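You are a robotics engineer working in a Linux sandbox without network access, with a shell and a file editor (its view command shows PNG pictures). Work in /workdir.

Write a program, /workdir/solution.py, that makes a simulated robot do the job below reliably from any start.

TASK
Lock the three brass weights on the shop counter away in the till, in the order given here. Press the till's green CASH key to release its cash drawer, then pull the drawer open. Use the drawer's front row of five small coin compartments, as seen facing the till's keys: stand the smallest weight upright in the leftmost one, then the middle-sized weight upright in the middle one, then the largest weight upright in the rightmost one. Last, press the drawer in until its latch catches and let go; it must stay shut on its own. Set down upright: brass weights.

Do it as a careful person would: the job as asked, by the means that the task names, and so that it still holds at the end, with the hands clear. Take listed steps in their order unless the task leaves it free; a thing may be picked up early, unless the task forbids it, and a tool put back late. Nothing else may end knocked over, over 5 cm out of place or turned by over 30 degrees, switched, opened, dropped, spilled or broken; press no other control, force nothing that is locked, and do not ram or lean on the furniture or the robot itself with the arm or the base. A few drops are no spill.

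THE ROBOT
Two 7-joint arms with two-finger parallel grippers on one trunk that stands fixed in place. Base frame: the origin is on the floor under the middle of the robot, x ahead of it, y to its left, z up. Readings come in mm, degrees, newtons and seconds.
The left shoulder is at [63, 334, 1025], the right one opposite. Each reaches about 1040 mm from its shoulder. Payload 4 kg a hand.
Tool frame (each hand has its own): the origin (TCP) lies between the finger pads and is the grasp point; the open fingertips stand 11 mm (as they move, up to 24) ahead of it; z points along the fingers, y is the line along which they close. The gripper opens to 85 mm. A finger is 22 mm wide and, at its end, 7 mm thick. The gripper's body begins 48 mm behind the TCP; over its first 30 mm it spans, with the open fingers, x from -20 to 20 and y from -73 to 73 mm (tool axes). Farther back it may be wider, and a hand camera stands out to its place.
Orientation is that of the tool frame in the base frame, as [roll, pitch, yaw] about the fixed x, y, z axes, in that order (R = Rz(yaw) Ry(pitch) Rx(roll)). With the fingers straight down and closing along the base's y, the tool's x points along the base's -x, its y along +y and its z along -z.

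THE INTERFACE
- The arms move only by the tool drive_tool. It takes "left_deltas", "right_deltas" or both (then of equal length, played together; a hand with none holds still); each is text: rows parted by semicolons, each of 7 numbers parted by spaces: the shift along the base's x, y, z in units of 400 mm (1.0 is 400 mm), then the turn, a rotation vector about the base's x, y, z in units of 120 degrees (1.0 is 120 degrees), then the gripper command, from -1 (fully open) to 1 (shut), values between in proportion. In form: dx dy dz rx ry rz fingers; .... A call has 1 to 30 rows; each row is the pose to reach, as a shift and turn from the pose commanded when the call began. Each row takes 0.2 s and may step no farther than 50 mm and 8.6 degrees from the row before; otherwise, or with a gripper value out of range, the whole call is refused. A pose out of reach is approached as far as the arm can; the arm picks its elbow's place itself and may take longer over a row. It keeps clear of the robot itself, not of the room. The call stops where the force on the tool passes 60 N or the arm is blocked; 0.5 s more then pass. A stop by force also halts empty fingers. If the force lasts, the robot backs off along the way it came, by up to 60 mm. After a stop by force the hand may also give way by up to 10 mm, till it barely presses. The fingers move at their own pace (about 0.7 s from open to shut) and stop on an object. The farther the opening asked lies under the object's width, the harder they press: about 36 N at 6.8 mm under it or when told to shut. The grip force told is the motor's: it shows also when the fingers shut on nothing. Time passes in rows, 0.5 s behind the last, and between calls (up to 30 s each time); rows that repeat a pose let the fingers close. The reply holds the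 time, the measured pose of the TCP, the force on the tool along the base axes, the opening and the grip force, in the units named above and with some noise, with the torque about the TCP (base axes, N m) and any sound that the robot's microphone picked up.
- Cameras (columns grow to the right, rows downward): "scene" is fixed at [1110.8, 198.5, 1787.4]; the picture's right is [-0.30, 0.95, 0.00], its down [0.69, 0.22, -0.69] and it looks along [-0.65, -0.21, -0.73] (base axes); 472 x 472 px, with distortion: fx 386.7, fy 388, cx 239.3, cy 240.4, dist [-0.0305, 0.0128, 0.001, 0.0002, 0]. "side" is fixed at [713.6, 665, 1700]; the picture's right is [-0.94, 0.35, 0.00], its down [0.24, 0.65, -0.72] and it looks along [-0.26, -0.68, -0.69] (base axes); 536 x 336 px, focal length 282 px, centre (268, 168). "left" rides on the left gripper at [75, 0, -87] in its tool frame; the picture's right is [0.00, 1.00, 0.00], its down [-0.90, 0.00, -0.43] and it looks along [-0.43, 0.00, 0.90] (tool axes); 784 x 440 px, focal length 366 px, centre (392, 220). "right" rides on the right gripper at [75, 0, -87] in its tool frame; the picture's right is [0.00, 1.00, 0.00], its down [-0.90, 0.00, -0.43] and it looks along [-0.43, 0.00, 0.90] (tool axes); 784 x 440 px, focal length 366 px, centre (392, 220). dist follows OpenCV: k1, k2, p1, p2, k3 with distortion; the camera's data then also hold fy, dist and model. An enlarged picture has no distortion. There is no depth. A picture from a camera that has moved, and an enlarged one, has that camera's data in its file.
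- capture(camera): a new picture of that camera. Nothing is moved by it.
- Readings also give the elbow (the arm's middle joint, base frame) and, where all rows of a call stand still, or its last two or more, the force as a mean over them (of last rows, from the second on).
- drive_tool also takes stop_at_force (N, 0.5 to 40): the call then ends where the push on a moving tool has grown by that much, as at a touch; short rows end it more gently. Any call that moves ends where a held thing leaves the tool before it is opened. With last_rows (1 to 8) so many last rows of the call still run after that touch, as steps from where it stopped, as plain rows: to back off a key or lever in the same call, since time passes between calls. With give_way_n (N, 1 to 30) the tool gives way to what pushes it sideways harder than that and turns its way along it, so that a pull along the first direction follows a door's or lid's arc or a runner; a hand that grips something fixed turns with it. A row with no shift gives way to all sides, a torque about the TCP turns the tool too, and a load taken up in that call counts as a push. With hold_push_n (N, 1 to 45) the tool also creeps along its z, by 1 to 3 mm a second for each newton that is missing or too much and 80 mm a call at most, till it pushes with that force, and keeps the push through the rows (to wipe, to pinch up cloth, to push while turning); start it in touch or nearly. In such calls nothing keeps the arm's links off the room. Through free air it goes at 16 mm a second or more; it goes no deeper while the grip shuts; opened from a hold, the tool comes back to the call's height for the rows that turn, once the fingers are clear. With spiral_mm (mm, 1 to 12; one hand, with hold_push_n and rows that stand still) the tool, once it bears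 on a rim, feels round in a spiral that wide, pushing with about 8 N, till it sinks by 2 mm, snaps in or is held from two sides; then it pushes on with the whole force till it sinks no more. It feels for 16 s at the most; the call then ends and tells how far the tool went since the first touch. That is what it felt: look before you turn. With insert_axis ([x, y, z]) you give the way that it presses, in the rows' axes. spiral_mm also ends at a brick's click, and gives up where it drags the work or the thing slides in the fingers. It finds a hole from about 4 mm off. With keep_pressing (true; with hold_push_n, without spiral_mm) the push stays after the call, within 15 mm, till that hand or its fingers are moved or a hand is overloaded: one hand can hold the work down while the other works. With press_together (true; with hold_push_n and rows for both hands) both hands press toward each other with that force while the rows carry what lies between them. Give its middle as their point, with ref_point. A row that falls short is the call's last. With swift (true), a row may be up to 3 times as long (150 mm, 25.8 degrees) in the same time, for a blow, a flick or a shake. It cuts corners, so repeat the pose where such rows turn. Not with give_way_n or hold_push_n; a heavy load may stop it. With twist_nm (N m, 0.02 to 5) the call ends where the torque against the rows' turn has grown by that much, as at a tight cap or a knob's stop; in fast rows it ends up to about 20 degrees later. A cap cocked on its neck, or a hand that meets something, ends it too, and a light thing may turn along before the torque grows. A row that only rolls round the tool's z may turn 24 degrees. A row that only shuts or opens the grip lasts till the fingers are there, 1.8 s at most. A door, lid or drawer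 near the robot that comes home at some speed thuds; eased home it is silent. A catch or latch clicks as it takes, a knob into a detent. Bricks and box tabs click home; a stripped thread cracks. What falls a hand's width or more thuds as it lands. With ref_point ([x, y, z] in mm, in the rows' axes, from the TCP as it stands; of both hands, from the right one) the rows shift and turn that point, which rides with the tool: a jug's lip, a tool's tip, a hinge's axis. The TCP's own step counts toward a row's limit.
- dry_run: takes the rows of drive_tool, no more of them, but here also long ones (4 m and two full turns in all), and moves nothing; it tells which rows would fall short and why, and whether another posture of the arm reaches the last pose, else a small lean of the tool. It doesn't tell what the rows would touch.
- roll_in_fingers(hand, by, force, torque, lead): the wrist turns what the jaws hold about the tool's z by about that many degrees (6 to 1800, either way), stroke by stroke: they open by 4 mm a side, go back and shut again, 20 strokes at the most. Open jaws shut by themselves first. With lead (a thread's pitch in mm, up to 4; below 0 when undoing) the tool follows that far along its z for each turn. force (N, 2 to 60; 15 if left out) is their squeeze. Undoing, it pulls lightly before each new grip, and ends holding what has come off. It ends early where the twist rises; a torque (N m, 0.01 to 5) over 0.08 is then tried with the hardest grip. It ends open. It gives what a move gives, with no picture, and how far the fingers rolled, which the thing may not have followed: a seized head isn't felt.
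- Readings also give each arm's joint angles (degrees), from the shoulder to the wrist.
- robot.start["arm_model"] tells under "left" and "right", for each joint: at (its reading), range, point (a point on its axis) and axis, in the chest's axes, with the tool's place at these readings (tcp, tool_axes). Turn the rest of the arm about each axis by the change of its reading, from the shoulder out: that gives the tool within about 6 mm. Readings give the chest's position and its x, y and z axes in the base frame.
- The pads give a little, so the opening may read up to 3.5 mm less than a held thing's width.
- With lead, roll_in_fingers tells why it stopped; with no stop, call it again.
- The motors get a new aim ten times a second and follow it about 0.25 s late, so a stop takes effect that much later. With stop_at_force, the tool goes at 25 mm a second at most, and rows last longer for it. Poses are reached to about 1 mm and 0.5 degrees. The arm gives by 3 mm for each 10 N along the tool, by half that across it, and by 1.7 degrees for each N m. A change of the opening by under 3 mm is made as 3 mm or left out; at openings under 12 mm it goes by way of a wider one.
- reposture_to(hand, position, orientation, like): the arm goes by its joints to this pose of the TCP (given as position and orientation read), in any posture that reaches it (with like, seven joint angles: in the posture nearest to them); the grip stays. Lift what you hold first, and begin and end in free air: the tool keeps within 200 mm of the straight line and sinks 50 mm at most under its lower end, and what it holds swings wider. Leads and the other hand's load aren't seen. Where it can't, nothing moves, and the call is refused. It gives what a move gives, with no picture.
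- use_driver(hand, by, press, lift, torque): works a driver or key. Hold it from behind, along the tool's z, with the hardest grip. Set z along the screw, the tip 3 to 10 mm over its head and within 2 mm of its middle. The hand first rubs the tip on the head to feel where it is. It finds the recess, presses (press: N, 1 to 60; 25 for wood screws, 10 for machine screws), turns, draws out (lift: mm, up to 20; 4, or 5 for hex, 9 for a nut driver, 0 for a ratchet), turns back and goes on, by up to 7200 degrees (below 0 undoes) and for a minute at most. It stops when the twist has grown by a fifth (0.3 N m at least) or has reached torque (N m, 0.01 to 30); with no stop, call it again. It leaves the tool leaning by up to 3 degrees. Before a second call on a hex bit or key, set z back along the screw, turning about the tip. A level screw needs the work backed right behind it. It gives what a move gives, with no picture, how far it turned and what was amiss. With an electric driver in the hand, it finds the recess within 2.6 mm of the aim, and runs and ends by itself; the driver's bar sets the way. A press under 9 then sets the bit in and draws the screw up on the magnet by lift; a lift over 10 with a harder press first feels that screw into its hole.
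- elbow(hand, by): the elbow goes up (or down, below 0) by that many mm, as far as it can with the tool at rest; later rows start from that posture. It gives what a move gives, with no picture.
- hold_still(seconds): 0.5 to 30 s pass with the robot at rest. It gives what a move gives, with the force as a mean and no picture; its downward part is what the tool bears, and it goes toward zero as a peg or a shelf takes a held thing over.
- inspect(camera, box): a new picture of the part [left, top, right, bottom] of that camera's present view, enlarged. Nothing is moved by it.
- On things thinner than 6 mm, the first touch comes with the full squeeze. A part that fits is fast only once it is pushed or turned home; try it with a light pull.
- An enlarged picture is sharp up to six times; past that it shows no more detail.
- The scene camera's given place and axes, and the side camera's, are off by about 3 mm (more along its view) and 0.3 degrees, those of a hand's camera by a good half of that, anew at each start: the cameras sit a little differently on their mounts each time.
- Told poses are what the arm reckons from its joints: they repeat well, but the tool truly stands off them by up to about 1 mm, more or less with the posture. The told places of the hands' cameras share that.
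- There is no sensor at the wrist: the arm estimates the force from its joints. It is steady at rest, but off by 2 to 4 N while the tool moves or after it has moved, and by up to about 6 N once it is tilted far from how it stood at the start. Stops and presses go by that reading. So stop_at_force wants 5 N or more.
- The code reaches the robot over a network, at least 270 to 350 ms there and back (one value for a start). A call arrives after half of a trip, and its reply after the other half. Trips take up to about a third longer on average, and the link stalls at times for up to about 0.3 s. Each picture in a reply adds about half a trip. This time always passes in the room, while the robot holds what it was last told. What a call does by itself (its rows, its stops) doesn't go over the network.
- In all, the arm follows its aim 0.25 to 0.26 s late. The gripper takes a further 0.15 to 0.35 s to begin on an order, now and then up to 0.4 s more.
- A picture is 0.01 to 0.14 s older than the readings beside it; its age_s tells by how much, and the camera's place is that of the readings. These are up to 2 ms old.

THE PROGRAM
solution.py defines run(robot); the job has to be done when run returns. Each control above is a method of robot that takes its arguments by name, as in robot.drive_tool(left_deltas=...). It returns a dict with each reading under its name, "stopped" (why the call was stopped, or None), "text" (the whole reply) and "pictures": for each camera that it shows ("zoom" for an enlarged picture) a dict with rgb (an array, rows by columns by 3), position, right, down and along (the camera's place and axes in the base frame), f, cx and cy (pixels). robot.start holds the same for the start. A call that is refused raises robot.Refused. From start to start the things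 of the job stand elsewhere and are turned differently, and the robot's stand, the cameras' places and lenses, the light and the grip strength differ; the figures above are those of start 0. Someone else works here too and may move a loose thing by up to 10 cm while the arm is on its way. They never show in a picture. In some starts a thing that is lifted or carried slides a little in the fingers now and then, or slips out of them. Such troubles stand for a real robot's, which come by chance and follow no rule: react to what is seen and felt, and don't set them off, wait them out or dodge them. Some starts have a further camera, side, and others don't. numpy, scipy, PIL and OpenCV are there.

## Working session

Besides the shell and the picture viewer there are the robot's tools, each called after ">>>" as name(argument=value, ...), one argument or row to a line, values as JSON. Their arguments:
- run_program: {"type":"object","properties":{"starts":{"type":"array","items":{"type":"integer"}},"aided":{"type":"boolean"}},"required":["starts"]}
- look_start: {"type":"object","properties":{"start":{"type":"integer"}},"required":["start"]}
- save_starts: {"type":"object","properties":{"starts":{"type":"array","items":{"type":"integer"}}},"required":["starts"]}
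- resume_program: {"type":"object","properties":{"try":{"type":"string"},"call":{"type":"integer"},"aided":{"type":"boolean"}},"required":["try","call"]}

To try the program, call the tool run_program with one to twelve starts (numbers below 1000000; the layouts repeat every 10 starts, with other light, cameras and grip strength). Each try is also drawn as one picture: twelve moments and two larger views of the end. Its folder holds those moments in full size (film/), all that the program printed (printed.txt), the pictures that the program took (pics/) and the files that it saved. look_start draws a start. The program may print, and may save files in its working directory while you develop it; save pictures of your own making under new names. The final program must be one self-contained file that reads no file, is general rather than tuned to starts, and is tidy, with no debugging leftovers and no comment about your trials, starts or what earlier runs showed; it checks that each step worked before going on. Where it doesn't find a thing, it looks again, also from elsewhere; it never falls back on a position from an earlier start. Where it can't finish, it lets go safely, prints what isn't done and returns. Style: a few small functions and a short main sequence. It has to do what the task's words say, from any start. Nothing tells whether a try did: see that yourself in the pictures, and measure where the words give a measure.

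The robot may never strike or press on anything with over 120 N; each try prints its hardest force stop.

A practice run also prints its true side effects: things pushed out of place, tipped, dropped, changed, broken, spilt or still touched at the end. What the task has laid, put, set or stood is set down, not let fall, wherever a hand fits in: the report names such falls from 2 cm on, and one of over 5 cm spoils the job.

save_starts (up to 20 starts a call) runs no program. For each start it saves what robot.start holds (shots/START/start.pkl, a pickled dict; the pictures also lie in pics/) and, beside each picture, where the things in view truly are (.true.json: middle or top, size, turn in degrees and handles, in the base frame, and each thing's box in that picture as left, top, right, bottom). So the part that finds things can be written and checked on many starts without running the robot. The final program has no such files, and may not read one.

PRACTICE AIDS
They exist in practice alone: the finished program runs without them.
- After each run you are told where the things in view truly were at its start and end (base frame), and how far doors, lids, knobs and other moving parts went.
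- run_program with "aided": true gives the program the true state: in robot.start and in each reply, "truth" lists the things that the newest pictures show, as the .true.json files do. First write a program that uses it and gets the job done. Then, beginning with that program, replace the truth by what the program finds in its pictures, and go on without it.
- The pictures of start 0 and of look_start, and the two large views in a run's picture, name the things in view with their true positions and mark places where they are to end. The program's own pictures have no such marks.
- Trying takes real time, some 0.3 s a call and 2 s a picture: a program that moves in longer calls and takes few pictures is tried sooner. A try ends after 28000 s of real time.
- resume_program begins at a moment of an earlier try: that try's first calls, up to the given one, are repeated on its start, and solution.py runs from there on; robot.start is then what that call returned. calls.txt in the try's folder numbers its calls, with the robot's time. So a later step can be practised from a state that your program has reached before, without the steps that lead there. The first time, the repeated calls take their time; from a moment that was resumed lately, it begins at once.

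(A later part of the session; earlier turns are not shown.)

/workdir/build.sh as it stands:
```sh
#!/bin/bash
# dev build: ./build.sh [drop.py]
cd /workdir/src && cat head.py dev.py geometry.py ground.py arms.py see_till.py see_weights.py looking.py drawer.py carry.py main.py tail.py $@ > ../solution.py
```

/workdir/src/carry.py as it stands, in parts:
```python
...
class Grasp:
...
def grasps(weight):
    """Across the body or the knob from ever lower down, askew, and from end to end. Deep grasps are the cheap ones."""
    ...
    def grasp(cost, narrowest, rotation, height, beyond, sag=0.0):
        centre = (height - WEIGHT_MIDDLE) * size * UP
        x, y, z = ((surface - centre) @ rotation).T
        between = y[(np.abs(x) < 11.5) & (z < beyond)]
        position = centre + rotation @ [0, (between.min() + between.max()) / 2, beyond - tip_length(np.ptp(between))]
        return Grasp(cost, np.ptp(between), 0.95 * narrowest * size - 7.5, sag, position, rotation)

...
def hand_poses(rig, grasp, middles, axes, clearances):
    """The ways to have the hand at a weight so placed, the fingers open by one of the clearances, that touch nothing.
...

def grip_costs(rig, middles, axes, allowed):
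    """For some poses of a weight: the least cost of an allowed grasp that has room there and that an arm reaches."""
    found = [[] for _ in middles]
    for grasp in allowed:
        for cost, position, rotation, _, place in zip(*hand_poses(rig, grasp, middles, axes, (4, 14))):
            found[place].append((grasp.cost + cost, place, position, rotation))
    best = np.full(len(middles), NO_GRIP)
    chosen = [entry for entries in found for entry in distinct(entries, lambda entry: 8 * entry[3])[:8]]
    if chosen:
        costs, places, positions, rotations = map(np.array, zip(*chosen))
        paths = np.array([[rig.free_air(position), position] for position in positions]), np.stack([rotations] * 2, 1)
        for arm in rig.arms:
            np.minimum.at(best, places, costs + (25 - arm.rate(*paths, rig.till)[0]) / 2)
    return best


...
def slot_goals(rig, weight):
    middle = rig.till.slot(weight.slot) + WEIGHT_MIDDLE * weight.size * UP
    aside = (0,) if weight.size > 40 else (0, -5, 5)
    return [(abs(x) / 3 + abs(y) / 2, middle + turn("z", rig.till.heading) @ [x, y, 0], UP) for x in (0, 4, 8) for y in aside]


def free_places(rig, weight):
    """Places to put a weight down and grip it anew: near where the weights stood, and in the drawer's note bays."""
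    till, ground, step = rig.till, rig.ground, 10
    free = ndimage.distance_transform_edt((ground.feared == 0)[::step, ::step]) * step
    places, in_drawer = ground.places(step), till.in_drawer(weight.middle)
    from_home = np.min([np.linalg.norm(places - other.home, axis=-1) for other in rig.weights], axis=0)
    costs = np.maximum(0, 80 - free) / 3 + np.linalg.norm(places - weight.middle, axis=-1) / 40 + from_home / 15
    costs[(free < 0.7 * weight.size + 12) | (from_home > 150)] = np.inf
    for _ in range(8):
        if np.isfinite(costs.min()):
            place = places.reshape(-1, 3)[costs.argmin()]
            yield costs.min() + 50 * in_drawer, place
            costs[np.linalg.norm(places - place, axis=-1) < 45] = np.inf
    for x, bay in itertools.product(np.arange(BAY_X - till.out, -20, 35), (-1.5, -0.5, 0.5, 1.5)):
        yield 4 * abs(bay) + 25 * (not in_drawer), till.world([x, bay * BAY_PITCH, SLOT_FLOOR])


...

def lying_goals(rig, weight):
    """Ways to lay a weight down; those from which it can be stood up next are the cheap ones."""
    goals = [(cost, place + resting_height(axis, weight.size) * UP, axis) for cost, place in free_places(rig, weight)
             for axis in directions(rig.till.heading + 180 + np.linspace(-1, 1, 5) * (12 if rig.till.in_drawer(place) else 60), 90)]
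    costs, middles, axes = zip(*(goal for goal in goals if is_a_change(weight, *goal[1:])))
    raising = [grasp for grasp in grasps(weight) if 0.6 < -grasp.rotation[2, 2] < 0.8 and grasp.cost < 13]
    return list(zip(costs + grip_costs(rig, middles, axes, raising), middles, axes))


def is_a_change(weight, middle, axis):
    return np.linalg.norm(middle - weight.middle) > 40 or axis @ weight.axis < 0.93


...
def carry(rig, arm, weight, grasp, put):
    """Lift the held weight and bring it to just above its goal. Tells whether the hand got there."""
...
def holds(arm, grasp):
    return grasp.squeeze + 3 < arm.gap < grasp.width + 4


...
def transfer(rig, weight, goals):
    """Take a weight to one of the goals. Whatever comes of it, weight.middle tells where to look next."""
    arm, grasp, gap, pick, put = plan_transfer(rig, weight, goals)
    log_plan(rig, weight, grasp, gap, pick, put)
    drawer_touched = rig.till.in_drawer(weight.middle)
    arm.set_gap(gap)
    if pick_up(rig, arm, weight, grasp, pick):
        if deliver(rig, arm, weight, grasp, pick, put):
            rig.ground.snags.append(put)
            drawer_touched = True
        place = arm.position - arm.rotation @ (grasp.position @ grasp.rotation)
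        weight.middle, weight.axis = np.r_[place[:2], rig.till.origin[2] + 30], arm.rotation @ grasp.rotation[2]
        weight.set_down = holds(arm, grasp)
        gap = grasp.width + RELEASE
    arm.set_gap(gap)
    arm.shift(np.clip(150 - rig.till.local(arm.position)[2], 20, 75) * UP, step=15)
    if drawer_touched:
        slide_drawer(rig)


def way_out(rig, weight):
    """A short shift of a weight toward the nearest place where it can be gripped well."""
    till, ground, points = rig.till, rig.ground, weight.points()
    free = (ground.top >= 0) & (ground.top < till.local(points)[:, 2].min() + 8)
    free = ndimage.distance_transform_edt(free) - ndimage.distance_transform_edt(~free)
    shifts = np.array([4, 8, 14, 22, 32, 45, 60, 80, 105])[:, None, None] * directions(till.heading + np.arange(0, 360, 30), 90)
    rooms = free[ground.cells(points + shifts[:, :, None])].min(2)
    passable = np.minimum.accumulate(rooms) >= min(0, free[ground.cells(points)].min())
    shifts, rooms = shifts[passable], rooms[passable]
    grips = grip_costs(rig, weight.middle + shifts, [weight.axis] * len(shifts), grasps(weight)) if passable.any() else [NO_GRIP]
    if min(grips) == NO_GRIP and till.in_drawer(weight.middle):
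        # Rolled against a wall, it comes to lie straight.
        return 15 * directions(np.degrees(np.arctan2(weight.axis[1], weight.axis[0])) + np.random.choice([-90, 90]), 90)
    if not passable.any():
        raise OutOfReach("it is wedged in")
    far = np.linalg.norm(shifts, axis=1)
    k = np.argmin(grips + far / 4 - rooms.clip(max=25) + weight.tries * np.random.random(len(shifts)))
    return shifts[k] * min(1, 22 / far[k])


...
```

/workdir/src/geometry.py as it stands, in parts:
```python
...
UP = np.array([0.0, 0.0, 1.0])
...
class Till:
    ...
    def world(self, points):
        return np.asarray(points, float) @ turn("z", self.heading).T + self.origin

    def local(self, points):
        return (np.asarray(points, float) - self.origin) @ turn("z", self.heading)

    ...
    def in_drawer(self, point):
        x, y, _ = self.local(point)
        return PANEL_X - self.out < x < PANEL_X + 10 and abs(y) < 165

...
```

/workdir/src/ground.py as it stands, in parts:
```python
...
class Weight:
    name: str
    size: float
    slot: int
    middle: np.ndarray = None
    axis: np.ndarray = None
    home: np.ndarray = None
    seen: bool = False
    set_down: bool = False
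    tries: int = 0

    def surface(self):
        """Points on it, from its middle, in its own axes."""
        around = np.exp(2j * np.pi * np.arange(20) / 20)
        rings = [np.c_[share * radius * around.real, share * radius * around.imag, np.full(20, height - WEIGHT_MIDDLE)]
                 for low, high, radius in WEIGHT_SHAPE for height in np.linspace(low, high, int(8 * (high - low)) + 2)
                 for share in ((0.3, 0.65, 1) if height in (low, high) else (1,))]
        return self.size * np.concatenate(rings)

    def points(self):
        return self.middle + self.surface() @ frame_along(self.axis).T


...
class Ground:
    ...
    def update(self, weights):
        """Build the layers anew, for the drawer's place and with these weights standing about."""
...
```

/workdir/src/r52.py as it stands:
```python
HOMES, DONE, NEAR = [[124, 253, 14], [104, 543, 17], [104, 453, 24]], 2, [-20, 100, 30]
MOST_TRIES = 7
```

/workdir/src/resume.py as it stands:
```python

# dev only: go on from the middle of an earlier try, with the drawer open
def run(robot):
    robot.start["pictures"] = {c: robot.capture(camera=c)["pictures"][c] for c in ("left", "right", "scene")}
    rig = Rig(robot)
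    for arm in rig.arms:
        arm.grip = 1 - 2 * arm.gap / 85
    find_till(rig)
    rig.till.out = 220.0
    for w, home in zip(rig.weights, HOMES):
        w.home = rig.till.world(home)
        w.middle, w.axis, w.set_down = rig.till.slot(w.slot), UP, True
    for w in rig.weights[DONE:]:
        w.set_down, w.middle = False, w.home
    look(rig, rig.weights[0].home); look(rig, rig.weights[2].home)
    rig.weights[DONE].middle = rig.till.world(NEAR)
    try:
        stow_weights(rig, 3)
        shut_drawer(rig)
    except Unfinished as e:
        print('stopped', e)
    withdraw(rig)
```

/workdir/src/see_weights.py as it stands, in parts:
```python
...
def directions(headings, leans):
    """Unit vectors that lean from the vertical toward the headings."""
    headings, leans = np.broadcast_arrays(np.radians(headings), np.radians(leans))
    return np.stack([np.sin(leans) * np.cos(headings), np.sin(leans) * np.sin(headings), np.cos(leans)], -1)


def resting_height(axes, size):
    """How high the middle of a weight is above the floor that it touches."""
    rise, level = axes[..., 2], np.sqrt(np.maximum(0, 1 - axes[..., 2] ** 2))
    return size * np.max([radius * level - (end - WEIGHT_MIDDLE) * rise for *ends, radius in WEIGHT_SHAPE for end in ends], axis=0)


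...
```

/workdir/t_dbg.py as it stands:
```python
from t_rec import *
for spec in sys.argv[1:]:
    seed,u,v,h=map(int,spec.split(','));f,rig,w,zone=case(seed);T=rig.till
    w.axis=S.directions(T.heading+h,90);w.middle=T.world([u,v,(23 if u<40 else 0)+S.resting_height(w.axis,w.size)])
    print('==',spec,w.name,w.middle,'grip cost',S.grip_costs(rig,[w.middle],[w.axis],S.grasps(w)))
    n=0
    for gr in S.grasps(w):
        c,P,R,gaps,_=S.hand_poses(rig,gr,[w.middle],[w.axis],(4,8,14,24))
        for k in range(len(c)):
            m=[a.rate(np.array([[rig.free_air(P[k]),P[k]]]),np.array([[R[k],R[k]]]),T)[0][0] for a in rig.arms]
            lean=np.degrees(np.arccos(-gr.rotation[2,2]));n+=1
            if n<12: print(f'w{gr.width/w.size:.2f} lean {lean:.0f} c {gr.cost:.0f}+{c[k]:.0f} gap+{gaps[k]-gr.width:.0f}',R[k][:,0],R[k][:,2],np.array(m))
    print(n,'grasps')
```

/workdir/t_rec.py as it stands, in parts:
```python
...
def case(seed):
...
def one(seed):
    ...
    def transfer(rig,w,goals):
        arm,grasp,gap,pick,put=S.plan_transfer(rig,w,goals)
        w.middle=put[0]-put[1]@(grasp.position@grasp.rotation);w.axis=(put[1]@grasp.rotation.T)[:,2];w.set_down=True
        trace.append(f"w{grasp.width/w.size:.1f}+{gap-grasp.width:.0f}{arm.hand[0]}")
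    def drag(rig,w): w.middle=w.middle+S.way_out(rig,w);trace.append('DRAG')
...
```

View /workdir/my/a.png

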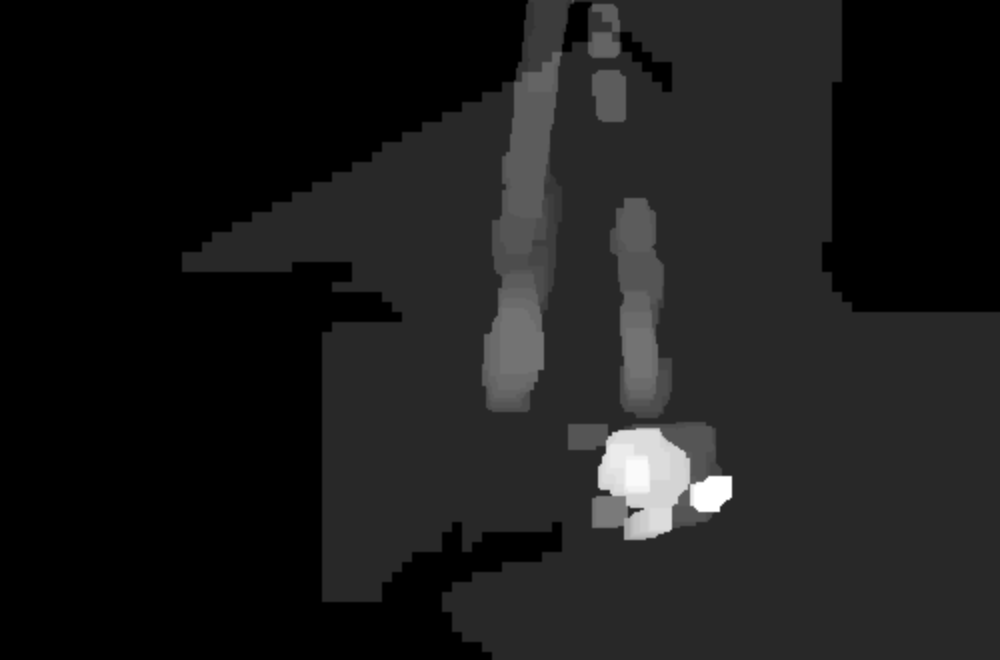

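```bash
cd /workdir && python - <<'EOF'
def sub(p,a,b):
    s=open(p).read(); assert s.count(a)==1,(p,a,s.count(a)); open(p,'w').write(s.replace(a,b))
c='src/carry.py'
sub(c,'''    goals = [(cost, place + resting_height(axis, weight.size) * UP, axis) for cost, place in free_places(rig, weight)
             for axis in directions(rig.till.heading + 180 + np.linspace(-1, 1, 5) * (12 if rig.till.in_drawer(place) else 60), 90)]
''','''    along_bay, all_round = (directions(rig.till.heading + np.array(headings), 90) for headings in ((170, 180, 190), range(0, 360, 30)))
    goals = [(cost, place + resting_height(axis, weight.size) * UP, axis) for cost, place in free_places(rig, weight)
             for axis in (along_bay if rig.till.in_drawer(place) else all_round)]
''')
EOF
./build.sh && export OMP_NUM_THREADS=1 OPENBLAS_NUM_THREADS=1 && (nohup python t_rec.py "[1,61,126,131,81,140,141,154,89,146]+list(range(0,1))+list(range(2,60))" 0 > my/rec2.txt 2>&1 &); sleep 575; cut -c1-220 my/rec2.txt
```

```text
1 middle top 4 ([86, 212], 342) DRAG ([93, 224], 342) w1.0+14l ([220, 440], 300) w1.4+8l ([210, 530], 240) w1.0+24l ([-127, 0], 'up')
61 middle top 9 ([162, 220], 278) DRAG ([181, 231], 278) w1.0+14l ([200, 250], 300) w1.0+24l ([200, 250], 0) w1.0+24l ([200, 250], 300) w1.0+24l ([200, 250], 0) w1.0+24l ([200, 250], 300)
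126 small top 5 ([75, 199], 339) DRAG ([86, 218], 339) DRAG ([97, 237], 339) w1.0+8l ([110, 380], 270) w1.0+24r ([110, 380], 'up') w1.0+24l ([-131, 125], 'up')
131 middle top 4 ([142, 221], 216) DRAG ([164, 221], 216) w1.5+8l ([220, 440], 210) w1.0+8l ([210, 480], 'up') w1.0+24l ([-135, 0], 'up')
81 small coin 4 ([-154, 115], 332) DRAG ([-142, 122], 332) w1.0+8r ([-35, -39], 190) OUT ([-95, -39], 190) w1.0+14r ([70, 250], 180) w0.6+24r ([-191, 125], 'up')
140 middle coin 8 ([-120, -5], 337) w1.0+4l ([-35, 39], 190) OUT ([-95, 39], 190) w1.0+14r ([-60, -39], 170) w1.4+24r ([-60, 39], 190) w1.4+24r ([-60, -39], 170) w1.4+24r ([-60, 39], 190)
141 middle coin 8 ([-151, -7], 69) DRAG ([-137, -7], 69) w1.0+8r ([-35, -39], 170) OUT ([-95, -39], 170) w1.4+24r ([-60, 39], 190) w1.4+24r ([-60, -39], 170) w1.4+24r ([-60, 39], 190)
154 small bay 4 ([-62, 16], 192) OUT ([-122, 16], 192) DRAG ([-103, 27], 192) w1.0+4l ([100, 570], 150) w1.0+24l ([100, 570], 'up') w1.0+24l ([-195, 125], 'up')
89 large coin 4 ([-131, 62], 198) DRAG ([-135, 77], 198) DRAG ([-127, 77], 198) w1.0+4r ([110, 270], 180) w1.0+24l ([-135, -125], 'up')
0 large top 1 ([71, 433], 97) w1.0+24l ([-135, -125], 'up')
2 large top 2 ([92, 276], 262) w1.0+24l ([110, 540], 210) w1.0+24l ([-135, -125], 'up')
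3 large top 1 ([181, 230], 85) w1.0+24l ([-135, -125], 'up')
4 large top 1 ([181, 425], 91) w1.0+24l ([-135, -125], 'up')
146 large coin 5 ([-139, 65], 25) DRAG ([-133, 51], 25) DRAG ([-147, 51], 25) w0.6+4r ([-35, 39], 180) OUT ([-95, 39], 180) w1.0+8l ([-60, 39], 'up') w1.0+24r ([-195, -125], 'up')
6 middle top 1 ([119, 716], 124) w1.0+24l ([-135, -5], 'up')
7 large top 2 ([177, 330], 323) w1.0+24l ([130, 390], 270) w1.0+24l ([-135, -125], 'up')
5 large top 3 ([160, 360], 0) w1.0+24l ([140, 330], 90) w1.0+24l ([130, 320], 'up') w1.0+24l ([-135, -125], 'up')
9 middle top 1 ([152, 240], 103) w1.0+24l ([-135, -5], 'up')
10 large top 2 ([165, 220], 49) w1.4+14l ([100, 450], 90) w1.0+24l ([-135, -125], 'up')
8 large top 2 ([128, 219], 96) w1.0+24l ([110, 440], 120) w1.0+24l ([-135, -125], 'up')
12 middle top 2 ([162, 551], 83) w1.0+24l ([120, 550], 120) w1.0+24l ([-135, -5], 'up')
13 large top 2 ([183, 223], 308) w1.0+24l ([110, 650], 270) w1.0+24l ([-135, -125], 'up')
11 small top 6 ([152, 203], 180) DRAG ([163, 222], 180) DRAG ([152, 241], 180) DRAG ([152, 255], 180) w1.0+14l ([240, 280], 180) w1.0+24l ([160, 440], 'up') w1.0+8l ([-127, 125], 'up')
14 small top 3 ([167, 235], 85) w1.0+24l ([160, 230], 60) w1.0+24l ([160, 230], 'up') w1.0+24l ([-131, 125], 'up')
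16 middle top 2 ([204, 236], 249) w1.4+8l ([130, 370], 210) w1.0+24l ([-135, -5], 'up')
15 large top 3 ([169, 369], 53) w1.0+24l ([110, 600], 90) w1.0+24l ([110, 620], 'up') w1.0+24l ([-135, -125], 'up')
18 large top 1 ([106, 454], 213) w1.0+24l ([-135, -125], 'up')
17 large top 2 ([146, 291], 58) w1.0+24l ([130, 340], 90) w1.0+24l ([-135, -125], 'up')
19 middle top 2 ([105, 353], 333) w1.0+24l ([110, 370], 240) w1.0+24l ([-135, -5], 'up')
21 small coin 4 ([-114, 72], 343) DRAG ([-133, 61], 343) w1.4+8l ([220, 440], 120) w1.0+24l ([210, 530], 'up') w1.0+24l ([-131, 120], 'up')
20 large coin 4 ([-146, -132], 359) DRAG ([-142, -125], 359) w0.6+8r ([-35, -116], 190) OUT ([-95, -116], 190) w1.4+8r ([-60, -39], 180) w1.0+8r ([-195, -125], 'up')
23 small coin 4 ([-108, 133], 258) DRAG ([-120, 126], 258) w1.0+4r ([110, 310], 210) w1.0+24r ([110, 360], 'up') w1.0+24l ([-131, 125], 'up')
22 large coin 4 ([-121, 60], 198) DRAG ([-117, 46], 198) w1.0+4l ([-35, 39], 180) OUT ([-95, 39], 180) w1.0+8r ([-60, 39], 'up') w1.0+24l ([-191, -125], 'up')
24 middle coin 8 ([-129, 63], 101) w1.0+4l ([-35, -39], 170) OUT ([-95, -39], 170) w1.0+14l ([-25, -39], 170) w1.0+14l ([-25, 39], 190) w1.0+14l ([-95, -39], 170) w1.0+14l ([-25, -39], 170)
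25 middle coin 8 ([-131, 63], 243) w1.0+4l ([-35, 39], 190) OUT ([-95, 39], 190) w1.0+14r ([-60, -39], 170) w1.4+24r ([-60, 39], 190) w1.4+24r ([-60, -39], 170) w1.4+24r ([-60, 39], 190)
27 small coin 3 ([-141, 53], 5) w0.6+4l ([110, 350], 120) w1.0+24l ([110, 400], 'up') w1.0+24l ([-131, 125], 'up')
26 large coin 4 ([-129, -61], 350) DRAG ([-143, -61], 350) w0.6+4r ([-35, 39], 190) OUT ([-95, 39], 190) w1.0+4l ([110, 380], 'up') w1.0+24r ([-195, -125], 'up')
29 large coin 3 ([-146, 57], 352) DRAG ([-142, 64], 352) w0.6+4r ([110, 270], 150) w1.0+24r ([-135, -125], 'up')
30 small bay 2 ([-12, 135], 276) OUT ([-72, 135], 276) w1.0+24r ([120, 240], 'up') w1.0+24l ([-187, 125], 'up')
28 middle coin 8 ([-150, -2], 346) w1.0+4l ([-35, 39], 190) OUT ([-95, 39], 190) w1.0+14l ([-60, -39], 170) w1.4+24l ([-60, 39], 190) w1.4+24l ([-60, -39], 170) w1.4+24l ([-60, 39], 190)
31 middle bay 8 ([-4, 114], 24) OUT ([-64, 114], 24) w1.4+24r ([-60, -39], 170) w1.4+24r ([-60, 39], 190) w1.4+24r ([-60, -39], 170) w1.4+24r ([-60, 39], 190) w1.4+24r ([-60, -39], 170)
32 large bay 3 ([-13, 32], 195) OUT ([-73, 32], 195) w1.4+14r ([-60, -39], 170) w1.0+4r ([110, 490], 'up') w1.0+24l ([-195, -125], 'up')
33 large bay 2 ([-51, 118], 212) OUT ([-111, 118], 212) w1.0+4r ([-60, -39], 180) w1.0+8l ([-195, -125], 'up')
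35 small bay 3 ([-44, 129], 271) OUT ([-104, 129], 271) w1.0+24l ([110, 330], 210) w1.0+24l ([110, 330], 'up') w1.0+24l ([-191, 125], 'up')
34 small bay 4 ([-74, 23], 269) OUT ([-134, 23], 269) DRAG ([-115, 34], 269) w1.0+14l ([90, 620], 300) w1.0+24l ([100, 570], 'up') w1.0+24l ([-191, 125], 'up')
37 small bay 3 ([-59, 137], 252) OUT ([-119, 137], 252) w1.0+4l ([110, 400], 240) w1.0+24l ([110, 400], 'up') w1.0+24l ([-187, 125], 'up')
38 small bay 3 ([2, 126], 45) OUT ([-58, 126], 45) w1.5+24l ([100, 580], 120) w1.0+24l ([100, 580], 'up') w1.0+24l ([-187, 125], 'up')
```

```bash
cd /workdir && pkill -f t_rec.py; cat > my/d.py <<'EOF'
import sys;sys.path.insert(0,'.')
from t_rec import *
f,rig,w,zone=case(31);T=rig.till;T.out=T.stop=280.
rig.weights[0].middle=S.slot_goals(rig,rig.weights[0])[0][1]
w.axis=S.directions(T.heading+170,90);w.middle=T.world([-60,-39,23+S.resting_height(w.axis,w.size)])
rig.ground.update([o for o in rig.weights if o is not w])
G=S.lying_goals(rig,w)
for c,m,a in sorted(G,key=lambda g:g[0])[:14]: print(round(c),T.local(m),round(np.degrees(np.arctan2(a[1],a[0]))))
for gr in S.grasps(w):
    if 0.6 < -gr.rotation[2, 2] < 0.8:
        c,P,R,gaps,_=S.hand_poses(rig,gr,[w.middle],[w.axis],(4,8,14,24))
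        if len(c): print(gr.cost,gr.width,gr.position,c,gaps,len(S.hand_poses(rig,gr,[w.home],[S.UP],(7,))[0]))
EOF
OMP_NUM_THREADS=1 python my/d.py
```

```text
48 [-25.   38.8  38.5] -170
50 [-60.   38.8  38.5] -170
52 [-95.   38.8  38.5] -170
94 [220.  280.   15.5] 120
98 [220.  440.   15.5] 120
99 [220.  280.   15.5] 180
105 [220.  280.   15.5] 150
106 [220.  440.   15.5] 150
107 [220.  440.   15.5] -150
108 [220.  280.   15.5] -150
110 [220.  440.   15.5] -120
111 [220.  440.   15.5] 180
152 [-95.   38.8  38.5] 170
152 [-95.   38.8  38.5] 180
8.500476042214473 30.967999999999996 [-14.5  -0.   11.5] [40.4] [35.] 9
```

```bash
cd /workdir && python - <<'EOF'
def sub(p,a,b):
    s=open(p).read(); assert s.count(a)==1,(p,a,s.count(a)); open(p,'w').write(s.replace(a,b))
c='src/carry.py'
s=open(c).read()
sub(c,s[s.index('def lying_goals('):s.index('def is_a_change(')],'''def lying_goals(rig, weight):
    """Ways to lay a weight down. The cheap ones let it be stood up next, and are not where it was laid in vain before."""
    along_bay, all_round = (directions(rig.till.heading + np.array(headings), 90) for headings in ((170, 180, 190), range(0, 360, 30)))
    goals = [(cost + 50 * sum(np.linalg.norm(place - other) < 130 for other in weight.laid_at),
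              place + resting_height(axis, weight.size) * UP, axis)
             for cost, place in free_places(rig, weight) for axis in (along_bay if rig.till.in_drawer(place) else all_round)]
    costs, middles, axes = zip(*(goal for goal in goals if is_a_change(weight, *goal[1:])))
    raising = [grasp for grasp in grasps(weight) if 0.6 < -grasp.rotation[2, 2] < 0.8 and grasp.cost < 13]
    return list(zip(costs + grip_costs(rig, middles, axes, raising), middles, axes))


''')
sub(c,'''        weight.set_down = holds(arm, grasp)
''','''        weight.set_down = holds(arm, grasp)
        if weight.set_down:
            weight.laid_at = weight.laid_at + (place,) if weight.axis[2] < 0.9 else ()
''')
sub('src/ground.py','''    tries: int = 0
''','''    tries: int = 0
    laid_at: tuple = ()  # where it has been laid down since it last stood
''')
sub('t_rec.py',"w.set_down=True\n","w.set_down=True;w.laid_at=w.laid_at+(w.middle,) if w.axis[2]<.9 else ()\n")
EOF
./build.sh && export OMP_NUM_THREADS=1 OPENBLAS_NUM_THREADS=1 && (nohup python t_rec.py "[61,140,141,24,25,28,31,36,11]+list(range(39,140))" 3 > my/rec2.txt 2>&1 &); sleep 300; cut -c1-220 my/rec2.txt
```

```text
61 middle top 5 ([162, 220], 278) DRAG ([181, 231], 278) w1.0+14l ([200, 250], 300) w1.0+24l ([220, 440], 300) w1.4+8l ([200, 580], 240) w1.0+24l ([-135, -5], 'up')
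140 middle coin 5 ([-120, -5], 337) w1.0+4l ([-35, 39], 190) OUT ([-95, 39], 190) w1.0+14r ([-60, -39], 170) w1.4+24l ([150, 280], 210) w1.0+8r ([100, 240], 'up') w1.0+24l ([-187, 0], 'up')
141 middle coin 5 ([-151, -7], 69) DRAG ([-137, -7], 69) w1.0+8r ([-35, -39], 170) OUT ([-95, -39], 170) w1.4+24r ([-60, 39], 190) w1.4+24l ([220, 440], 120) w1.0+24l ([-195, -5], 'up')
31 middle bay 5 ([-4, 114], 24) OUT ([-64, 114], 24) w1.4+24r ([-60, -39], 170) w1.4+24r ([-60, 39], 190) w1.4+24l ([220, 440], 210) w1.0+4l ([210, 480], 'up') w1.0+24l ([-195, 0], 'up')
36 middle bay 4 ([-71, 24], 89) OUT ([-131, 24], 89) DRAG ([-112, 35], 89) w1.0+4r ([-60, -39], 170) w1.4+24r ([110, 330], 150) w1.0+24r ([-187, 0], 'up')
11 small top 7 ([152, 203], 180) DRAG ([163, 222], 180) DRAG ([152, 241], 180) DRAG ([140, 248], 180) w1.0+14l ([100, 230], 120) w1.0+24l ([80, 380], 180) w1.0+4l ([240, 280], 'up')
61 middle top 5 ([162, 220], 278) DRAG ([181, 231], 278) w1.0+14l ([200, 250], 300) w1.0+24l ([220, 440], 300) w1.4+8l ([200, 580], 240) w1.0+24l ([-135, -5], 'up')
```

```bash
cd /workdir && pkill -f t_rec.py; python - <<'EOF'
def sub(p,a,b):
    s=open(p).read(); assert s.count(a)==1,(p,a,s.count(a)); open(p,'w').write(s.replace(a,b))
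c='src/carry.py'
sub(c,"def grip_costs(rig, middles, axes, allowed):","def grip_costs(rig, middles, axes, allowed, clearances):")
sub(c,"zip(*hand_poses(rig, grasp, middles, axes, (4, 14)))","zip(*hand_poses(rig, grasp, middles, axes, clearances))")
sub(c,"grip_costs(rig, middles, axes, raising)","grip_costs(rig, middles, axes, raising, (8, 14))")
sub(c,"grasps(weight)) if passable.any()","grasps(weight), (4, 14)) if passable.any()")
sub(c,"costs.min() + 50 * in_drawer","costs.min() + 35 * in_drawer")
EOF
sed -i 's/S.grasps(w)))/S.grasps(w),(4,14)))/' t_dbg.py
./build.sh && export OMP_NUM_THREADS=1 OPENBLAS_NUM_THREADS=1 && (NP=1 nohup nice python t_rec.py "[140,141,24,25,28,31,36,11]+list(range(39,140))" 3 > my/rec2.txt 2>&1 &); sleep 8; ./build.sh resume.py r52.py; sed -i 's/^MOST_TRIES = 7/MOST_TRIES = 12/' src/r52.py; sed -i 's/    look(rig, rig.weights\[0\].home); look(rig, rig.weights\[2\].home)/    look(rig, rig.weights[0].home); look(rig, rig.weights[2].home); look(rig, rig.weights[0].home + [95, 100, 0])/' src/resume.py; ./build.sh resume.py r52.py; grep -n "left the tool" -A6 runs/015_start33/log.txt | cut -c1-150 | head -12; grep -n "^LOOK" runs/015_start33/log.txt | sed -n 8,10p | cut -c1-400; awk '$2>380 && $2<450' runs/015_start33/calls.txt | tr '\n' ';'
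```

```text
227:  drive left 12 [ 415.4 -332.9 1011.8] gap 33.2 0.0 F [0.7, -0.4, 0.2] 446.7 ['stopped in row 12 (left hand): the held thing left the tool; the co
228-  drive left 1 [ 415.5 -333.  1012.2] gap 49.2 0.0 F [0.2, -0.2, 0.4] 448.3 []
229-  drive left 2 [ 415.5 -333.  1012.1] gap 49.2 0.0 F [0.2, -0.2, 0.4] 449.6 []
230-  drive left 3 [ 415.7 -332.8 1031.9] gap 49.2 0.1 F [-0.3, -0.7, -1.7] 451.0 []
231-chosen right 16 7.8 9.3 275 [133, 713]
232-  drive left 5 [ 355.6 -333.3 1110.1] gap 49.2 0.0 F [0.9, -0.5, -0.2] 454.2 []
233-  repose left [ 199.6  619.9 1259.8] [-18.2  -5.7  40.6  71.8   3.9 102.4 -89.6] [-21.9  -5.2  37.7  71.6   3.3 102.5 -89.2] None 459.2
202:LOOK [-134.3    2.3   40. ] out 220.1 219.7 small at [-130.7  123.6   36.8] lean 0 ERR [ 0.6 -0.7  0.2] true 0 middle at [-134.2   -0.4   40.4] lean 0 ERR [ 1.1  0.2 -0.3] true 0 large at [104.1 571.1  23.6] lean 0 ERR [ 0.3  0.8 -0.5] true 0
212:LOOK [104.1 571.1  23.6] out 220.1 219.7 small at [-130.7  123.6   36.8] lean 0 ERR [ 0.6 -0.7  0.2] true 0 middle at [-134.2   -0.4   40.4] lean 0 ERR [ 1.1  0.2 -0.3] true 0 large at [104.  571.5  23.6] lean 0 ERR [ 0.2  1.1 -0.5] true 0
241:LOOK [-132.9 -119.8   30. ] out 220.1 220.1 small at [-130.7  123.6   36.8] lean 0 ERR [ 0.6 -0.7  0.2] true 0 middle at [-134.7   -1.3   40.4] lean 0 ERR [ 0.6 -0.6 -0.3] true 0 large at [-121.8  -57.8   44. ] lean 90 ERR [0.6 0.3 1. ] true 90
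134 380.6 s drive_tool;135 384.9 s reposture_to;136 388.6 s reposture_to;137 390.3 s drive_tool;138 390.6 s capture;139 392.4 s drive_tool;140 392.7 s capture;141 398.8 s drive_tool;142 403.1 s reposture_to;143 408.4 s reposture_to;144 410.0 s drive_tool;145 410.3 s capture;146 412.1 s drive_tool;147 412.5 s capture;148 419.1 s drive_tool;149 424.2 s reposture_to;150 425.6 s drive_tool;151 426.9 s drive_tool;152 428.7 s drive_tool;153 433.2 s drive_tool;154 433.6 s capture;155 435.4 s drive_tool;156 436.7 s drive_tool;157 443.8 s drive_tool;158 446.7 s drive_tool;159 448.3 s drive_tool;160 449.6 s drive_tool;
```

>>> resume_program(
  try="020_start52",
  call=149,
  aided=true,
)

```text
start 52: the program ran to its end; ended at 896 s after 172 calls; force stops 0; side effects: none; picture: runs/022_start52/film.png
truly, at the start (base frame, mm): till cash key middle [617.0, -289.0, 1034.0], slid to -0.0 (shut 0.0, open 2.0); till cash drawer middle [665.0, -170.0, 916.0], slid to 0.0 (shut 0.0, open 300.0); small brass weight middle [620.0, 83.0, 897.0], turned 90.0 degrees; middle brass weight middle [600.0, 373.0, 902.0], turned 90.0 degrees; large brass weight middle [600.0, 283.0, 910.0], turned 90.0 degrees; till one key middle [640.0, -145.0, 1041.0], slid to -0.0 (shut 0.0, open 2.0); till five key middle [663.0, -169.0, 1048.0], slid to -0.0 (shut 0.0, open 2.0); rubber stamp middle [590.0, 183.0, 919.0], turned 90.0 degrees
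truly, at the end (base frame, mm): till cash key middle [617.0, -289.0, 1034.0], slid to -0.0 (shut 0.0, open 2.0); till cash drawer middle [665.0, -170.0, 916.0], slid to -0.0 (shut 0.0, open 300.0); small brass weight middle [586.0, -44.0, 920.0], turned 90.0 degrees; middle brass weight middle [590.0, -170.0, 925.0], turned 96.0 degrees; large brass weight middle [585.0, -295.0, 933.0], turned -56.0 degrees; till one key middle [640.0, -145.0, 1041.0], slid to -0.0 (shut 0.0, open 2.0); till five key middle [663.0, -169.0, 1048.0], slid to -0.0 (shut 0.0, open 2.0); till void key middle [686.0, -289.0, 1056.0], slid to -0.0 (shut 0.0, open 2.0)
truly, parts that move: till cash key slides from 0 (shut) to 2 (open) mm: -0 at the start, -0 to -0 on the way, -0 at the end; till cash drawer slides from 0 (shut) to 300 (open) mm: 0 at the start, 0 to 278.4 on the way, -0 at the end; till one key slides from 0 (shut) to 2 (open) mm: -0 at the start, -0 to -0 on the way, -0 at the end; till five key slides from 0 (shut) to 2 (open) mm: -0 at the start, -0 to -0 on the way, -0 at the end; till void key slides from 0 (shut) to 2 (open) mm: -0 at the start, -0 to -0 on the way, -0 at the end; shop counter fourth drawer slides from 0 (shut) to 340 (open) mm: 0 at the start, 0 to 0 on the way, 0 at the end
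```

```bash
cd /workdir; ls; cat my/rec2.txt | tail -40; pgrep -af t_rec; wc -l src/*.py
```

```text
brief.py
build.sh
devlib.py
fake.py
final.py
geo.py
lib.py
mkmaps.py
mont.py
my
old
pics
runs
short.py
shots
solution.py
src
start0
summ.py
t_col.py
t_dbg.py
t_ev.py
t_fit.py
t_gl.py
t_grasp.py
t_hand.py
t_map.py
t_out.py
t_pairs.py
t_rec.py
t_replay.py
t_set.py
140 middle coin 4 ([-120, -5], 337) w1.0+4l ([-35, 39], 180) OUT ([-95, 39], 180) w1.4+24l ([150, 280], 210) w1.0+8r ([100, 240], 'up') w1.0+24l ([-191, 0], 'up')
11 small top 6 ([152, 203], 180) DRAG ([163, 222], 180) DRAG ([152, 241], 180) DRAG ([152, 255], 180) w1.0+14l ([240, 280], 180) w1.0+24l ([160, 440], 'up') w1.0+8l ([-131, 125], 'up')
61 middle top 5 ([162, 220], 278) DRAG ([181, 231], 278) w1.0+14l ([200, 250], 300) w1.0+24l ([220, 440], 300) w1.4+8l ([200, 580], 240) w1.0+24l ([-135, -5], 'up')
80 large coin 4 ([-131, 56], 185) DRAG ([-127, 63], 185) w0.6+4r ([-35, 39], 180) OUT ([-95, 39], 180) w1.0+8r ([-60, 39], 'up') w1.0+24r ([-191, -125], 'up')
81 small coin 4 ([-154, 115], 332) DRAG ([-142, 122], 332) w1.0+8r ([-35, -39], 190) OUT ([-95, -39], 190) w1.0+14r ([70, 250], 180) w0.6+24r ([-191, 125], 'up')
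82 large coin 4 ([-142, -65], 186) DRAG ([-130, -58], 186) w0.6+8r ([-35, 39], 180) OUT ([-95, 39], 180) w1.0+8r ([-95, -39], 'up') w1.0+24l ([-195, -125], 'up')
83 large coin 4 ([-142, -123], 176) DRAG ([-128, -123], 176) w0.6+4r ([-35, -39], 180) OUT ([-95, -39], 180) w1.0+8l ([-95, 39], 'up') w1.0+24r ([-195, -125], 'up')
86 large coin 4 ([-148, -58], 5) DRAG ([-144, -65], 5) w0.6+4r ([-35, 39], 170) OUT ([-95, 39], 170) w1.4+8r ([110, 330], 120) w1.0+24l ([-195, -125], 'up')
  218 src/arms.py
  396 src/carry.py
   32 src/dev.py
  115 src/drawer.py
   25 src/drop.py
   66 src/geometry.py
  109 src/ground.py
   52 src/head.py
  137 src/looking.py
   41 src/main.py
   13 src/probe.py
    2 src/r52.py
   22 src/resume.py
  108 src/see_till.py
  296 src/see_weights.py
    4 src/tail.py
 1636 total
```

```bash
cd /workdir; python brief.py 022 | grep -v "no plan there is no room" | uniq -c | cut -c1-220 | head -120
```

```text
      1 == runs/022_start52
      1   TILLERR [-0.8  0.7  1.1]
      3   look 
      1   look sl large[-21, 105, 44] lean 90/90 err [1.2, 0.8, 2.1]
      1   look sml
      1   look sml large[-22, 106, 44] lean 90/90 err [0.8, 1.4, 2.1]
      1   look sml large[-80, 105, 44] lean 90/90 err [0.8, 1.0, 2.1]
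      1   look sml large[-81, 106, 44] lean 90/90 err [-0.1, 1.2, 2.1]
      1   PLAN large w 42 g 66 [-81, 109, 58] 42 -> [136, 250, 27] 48
      1   look sm
      1   look sml
      1   PLAN large w 42 g 66 [151, 253, 50] 12 -> [-189, -122, 74] 12
      1   look sml
      1   printed: 
```

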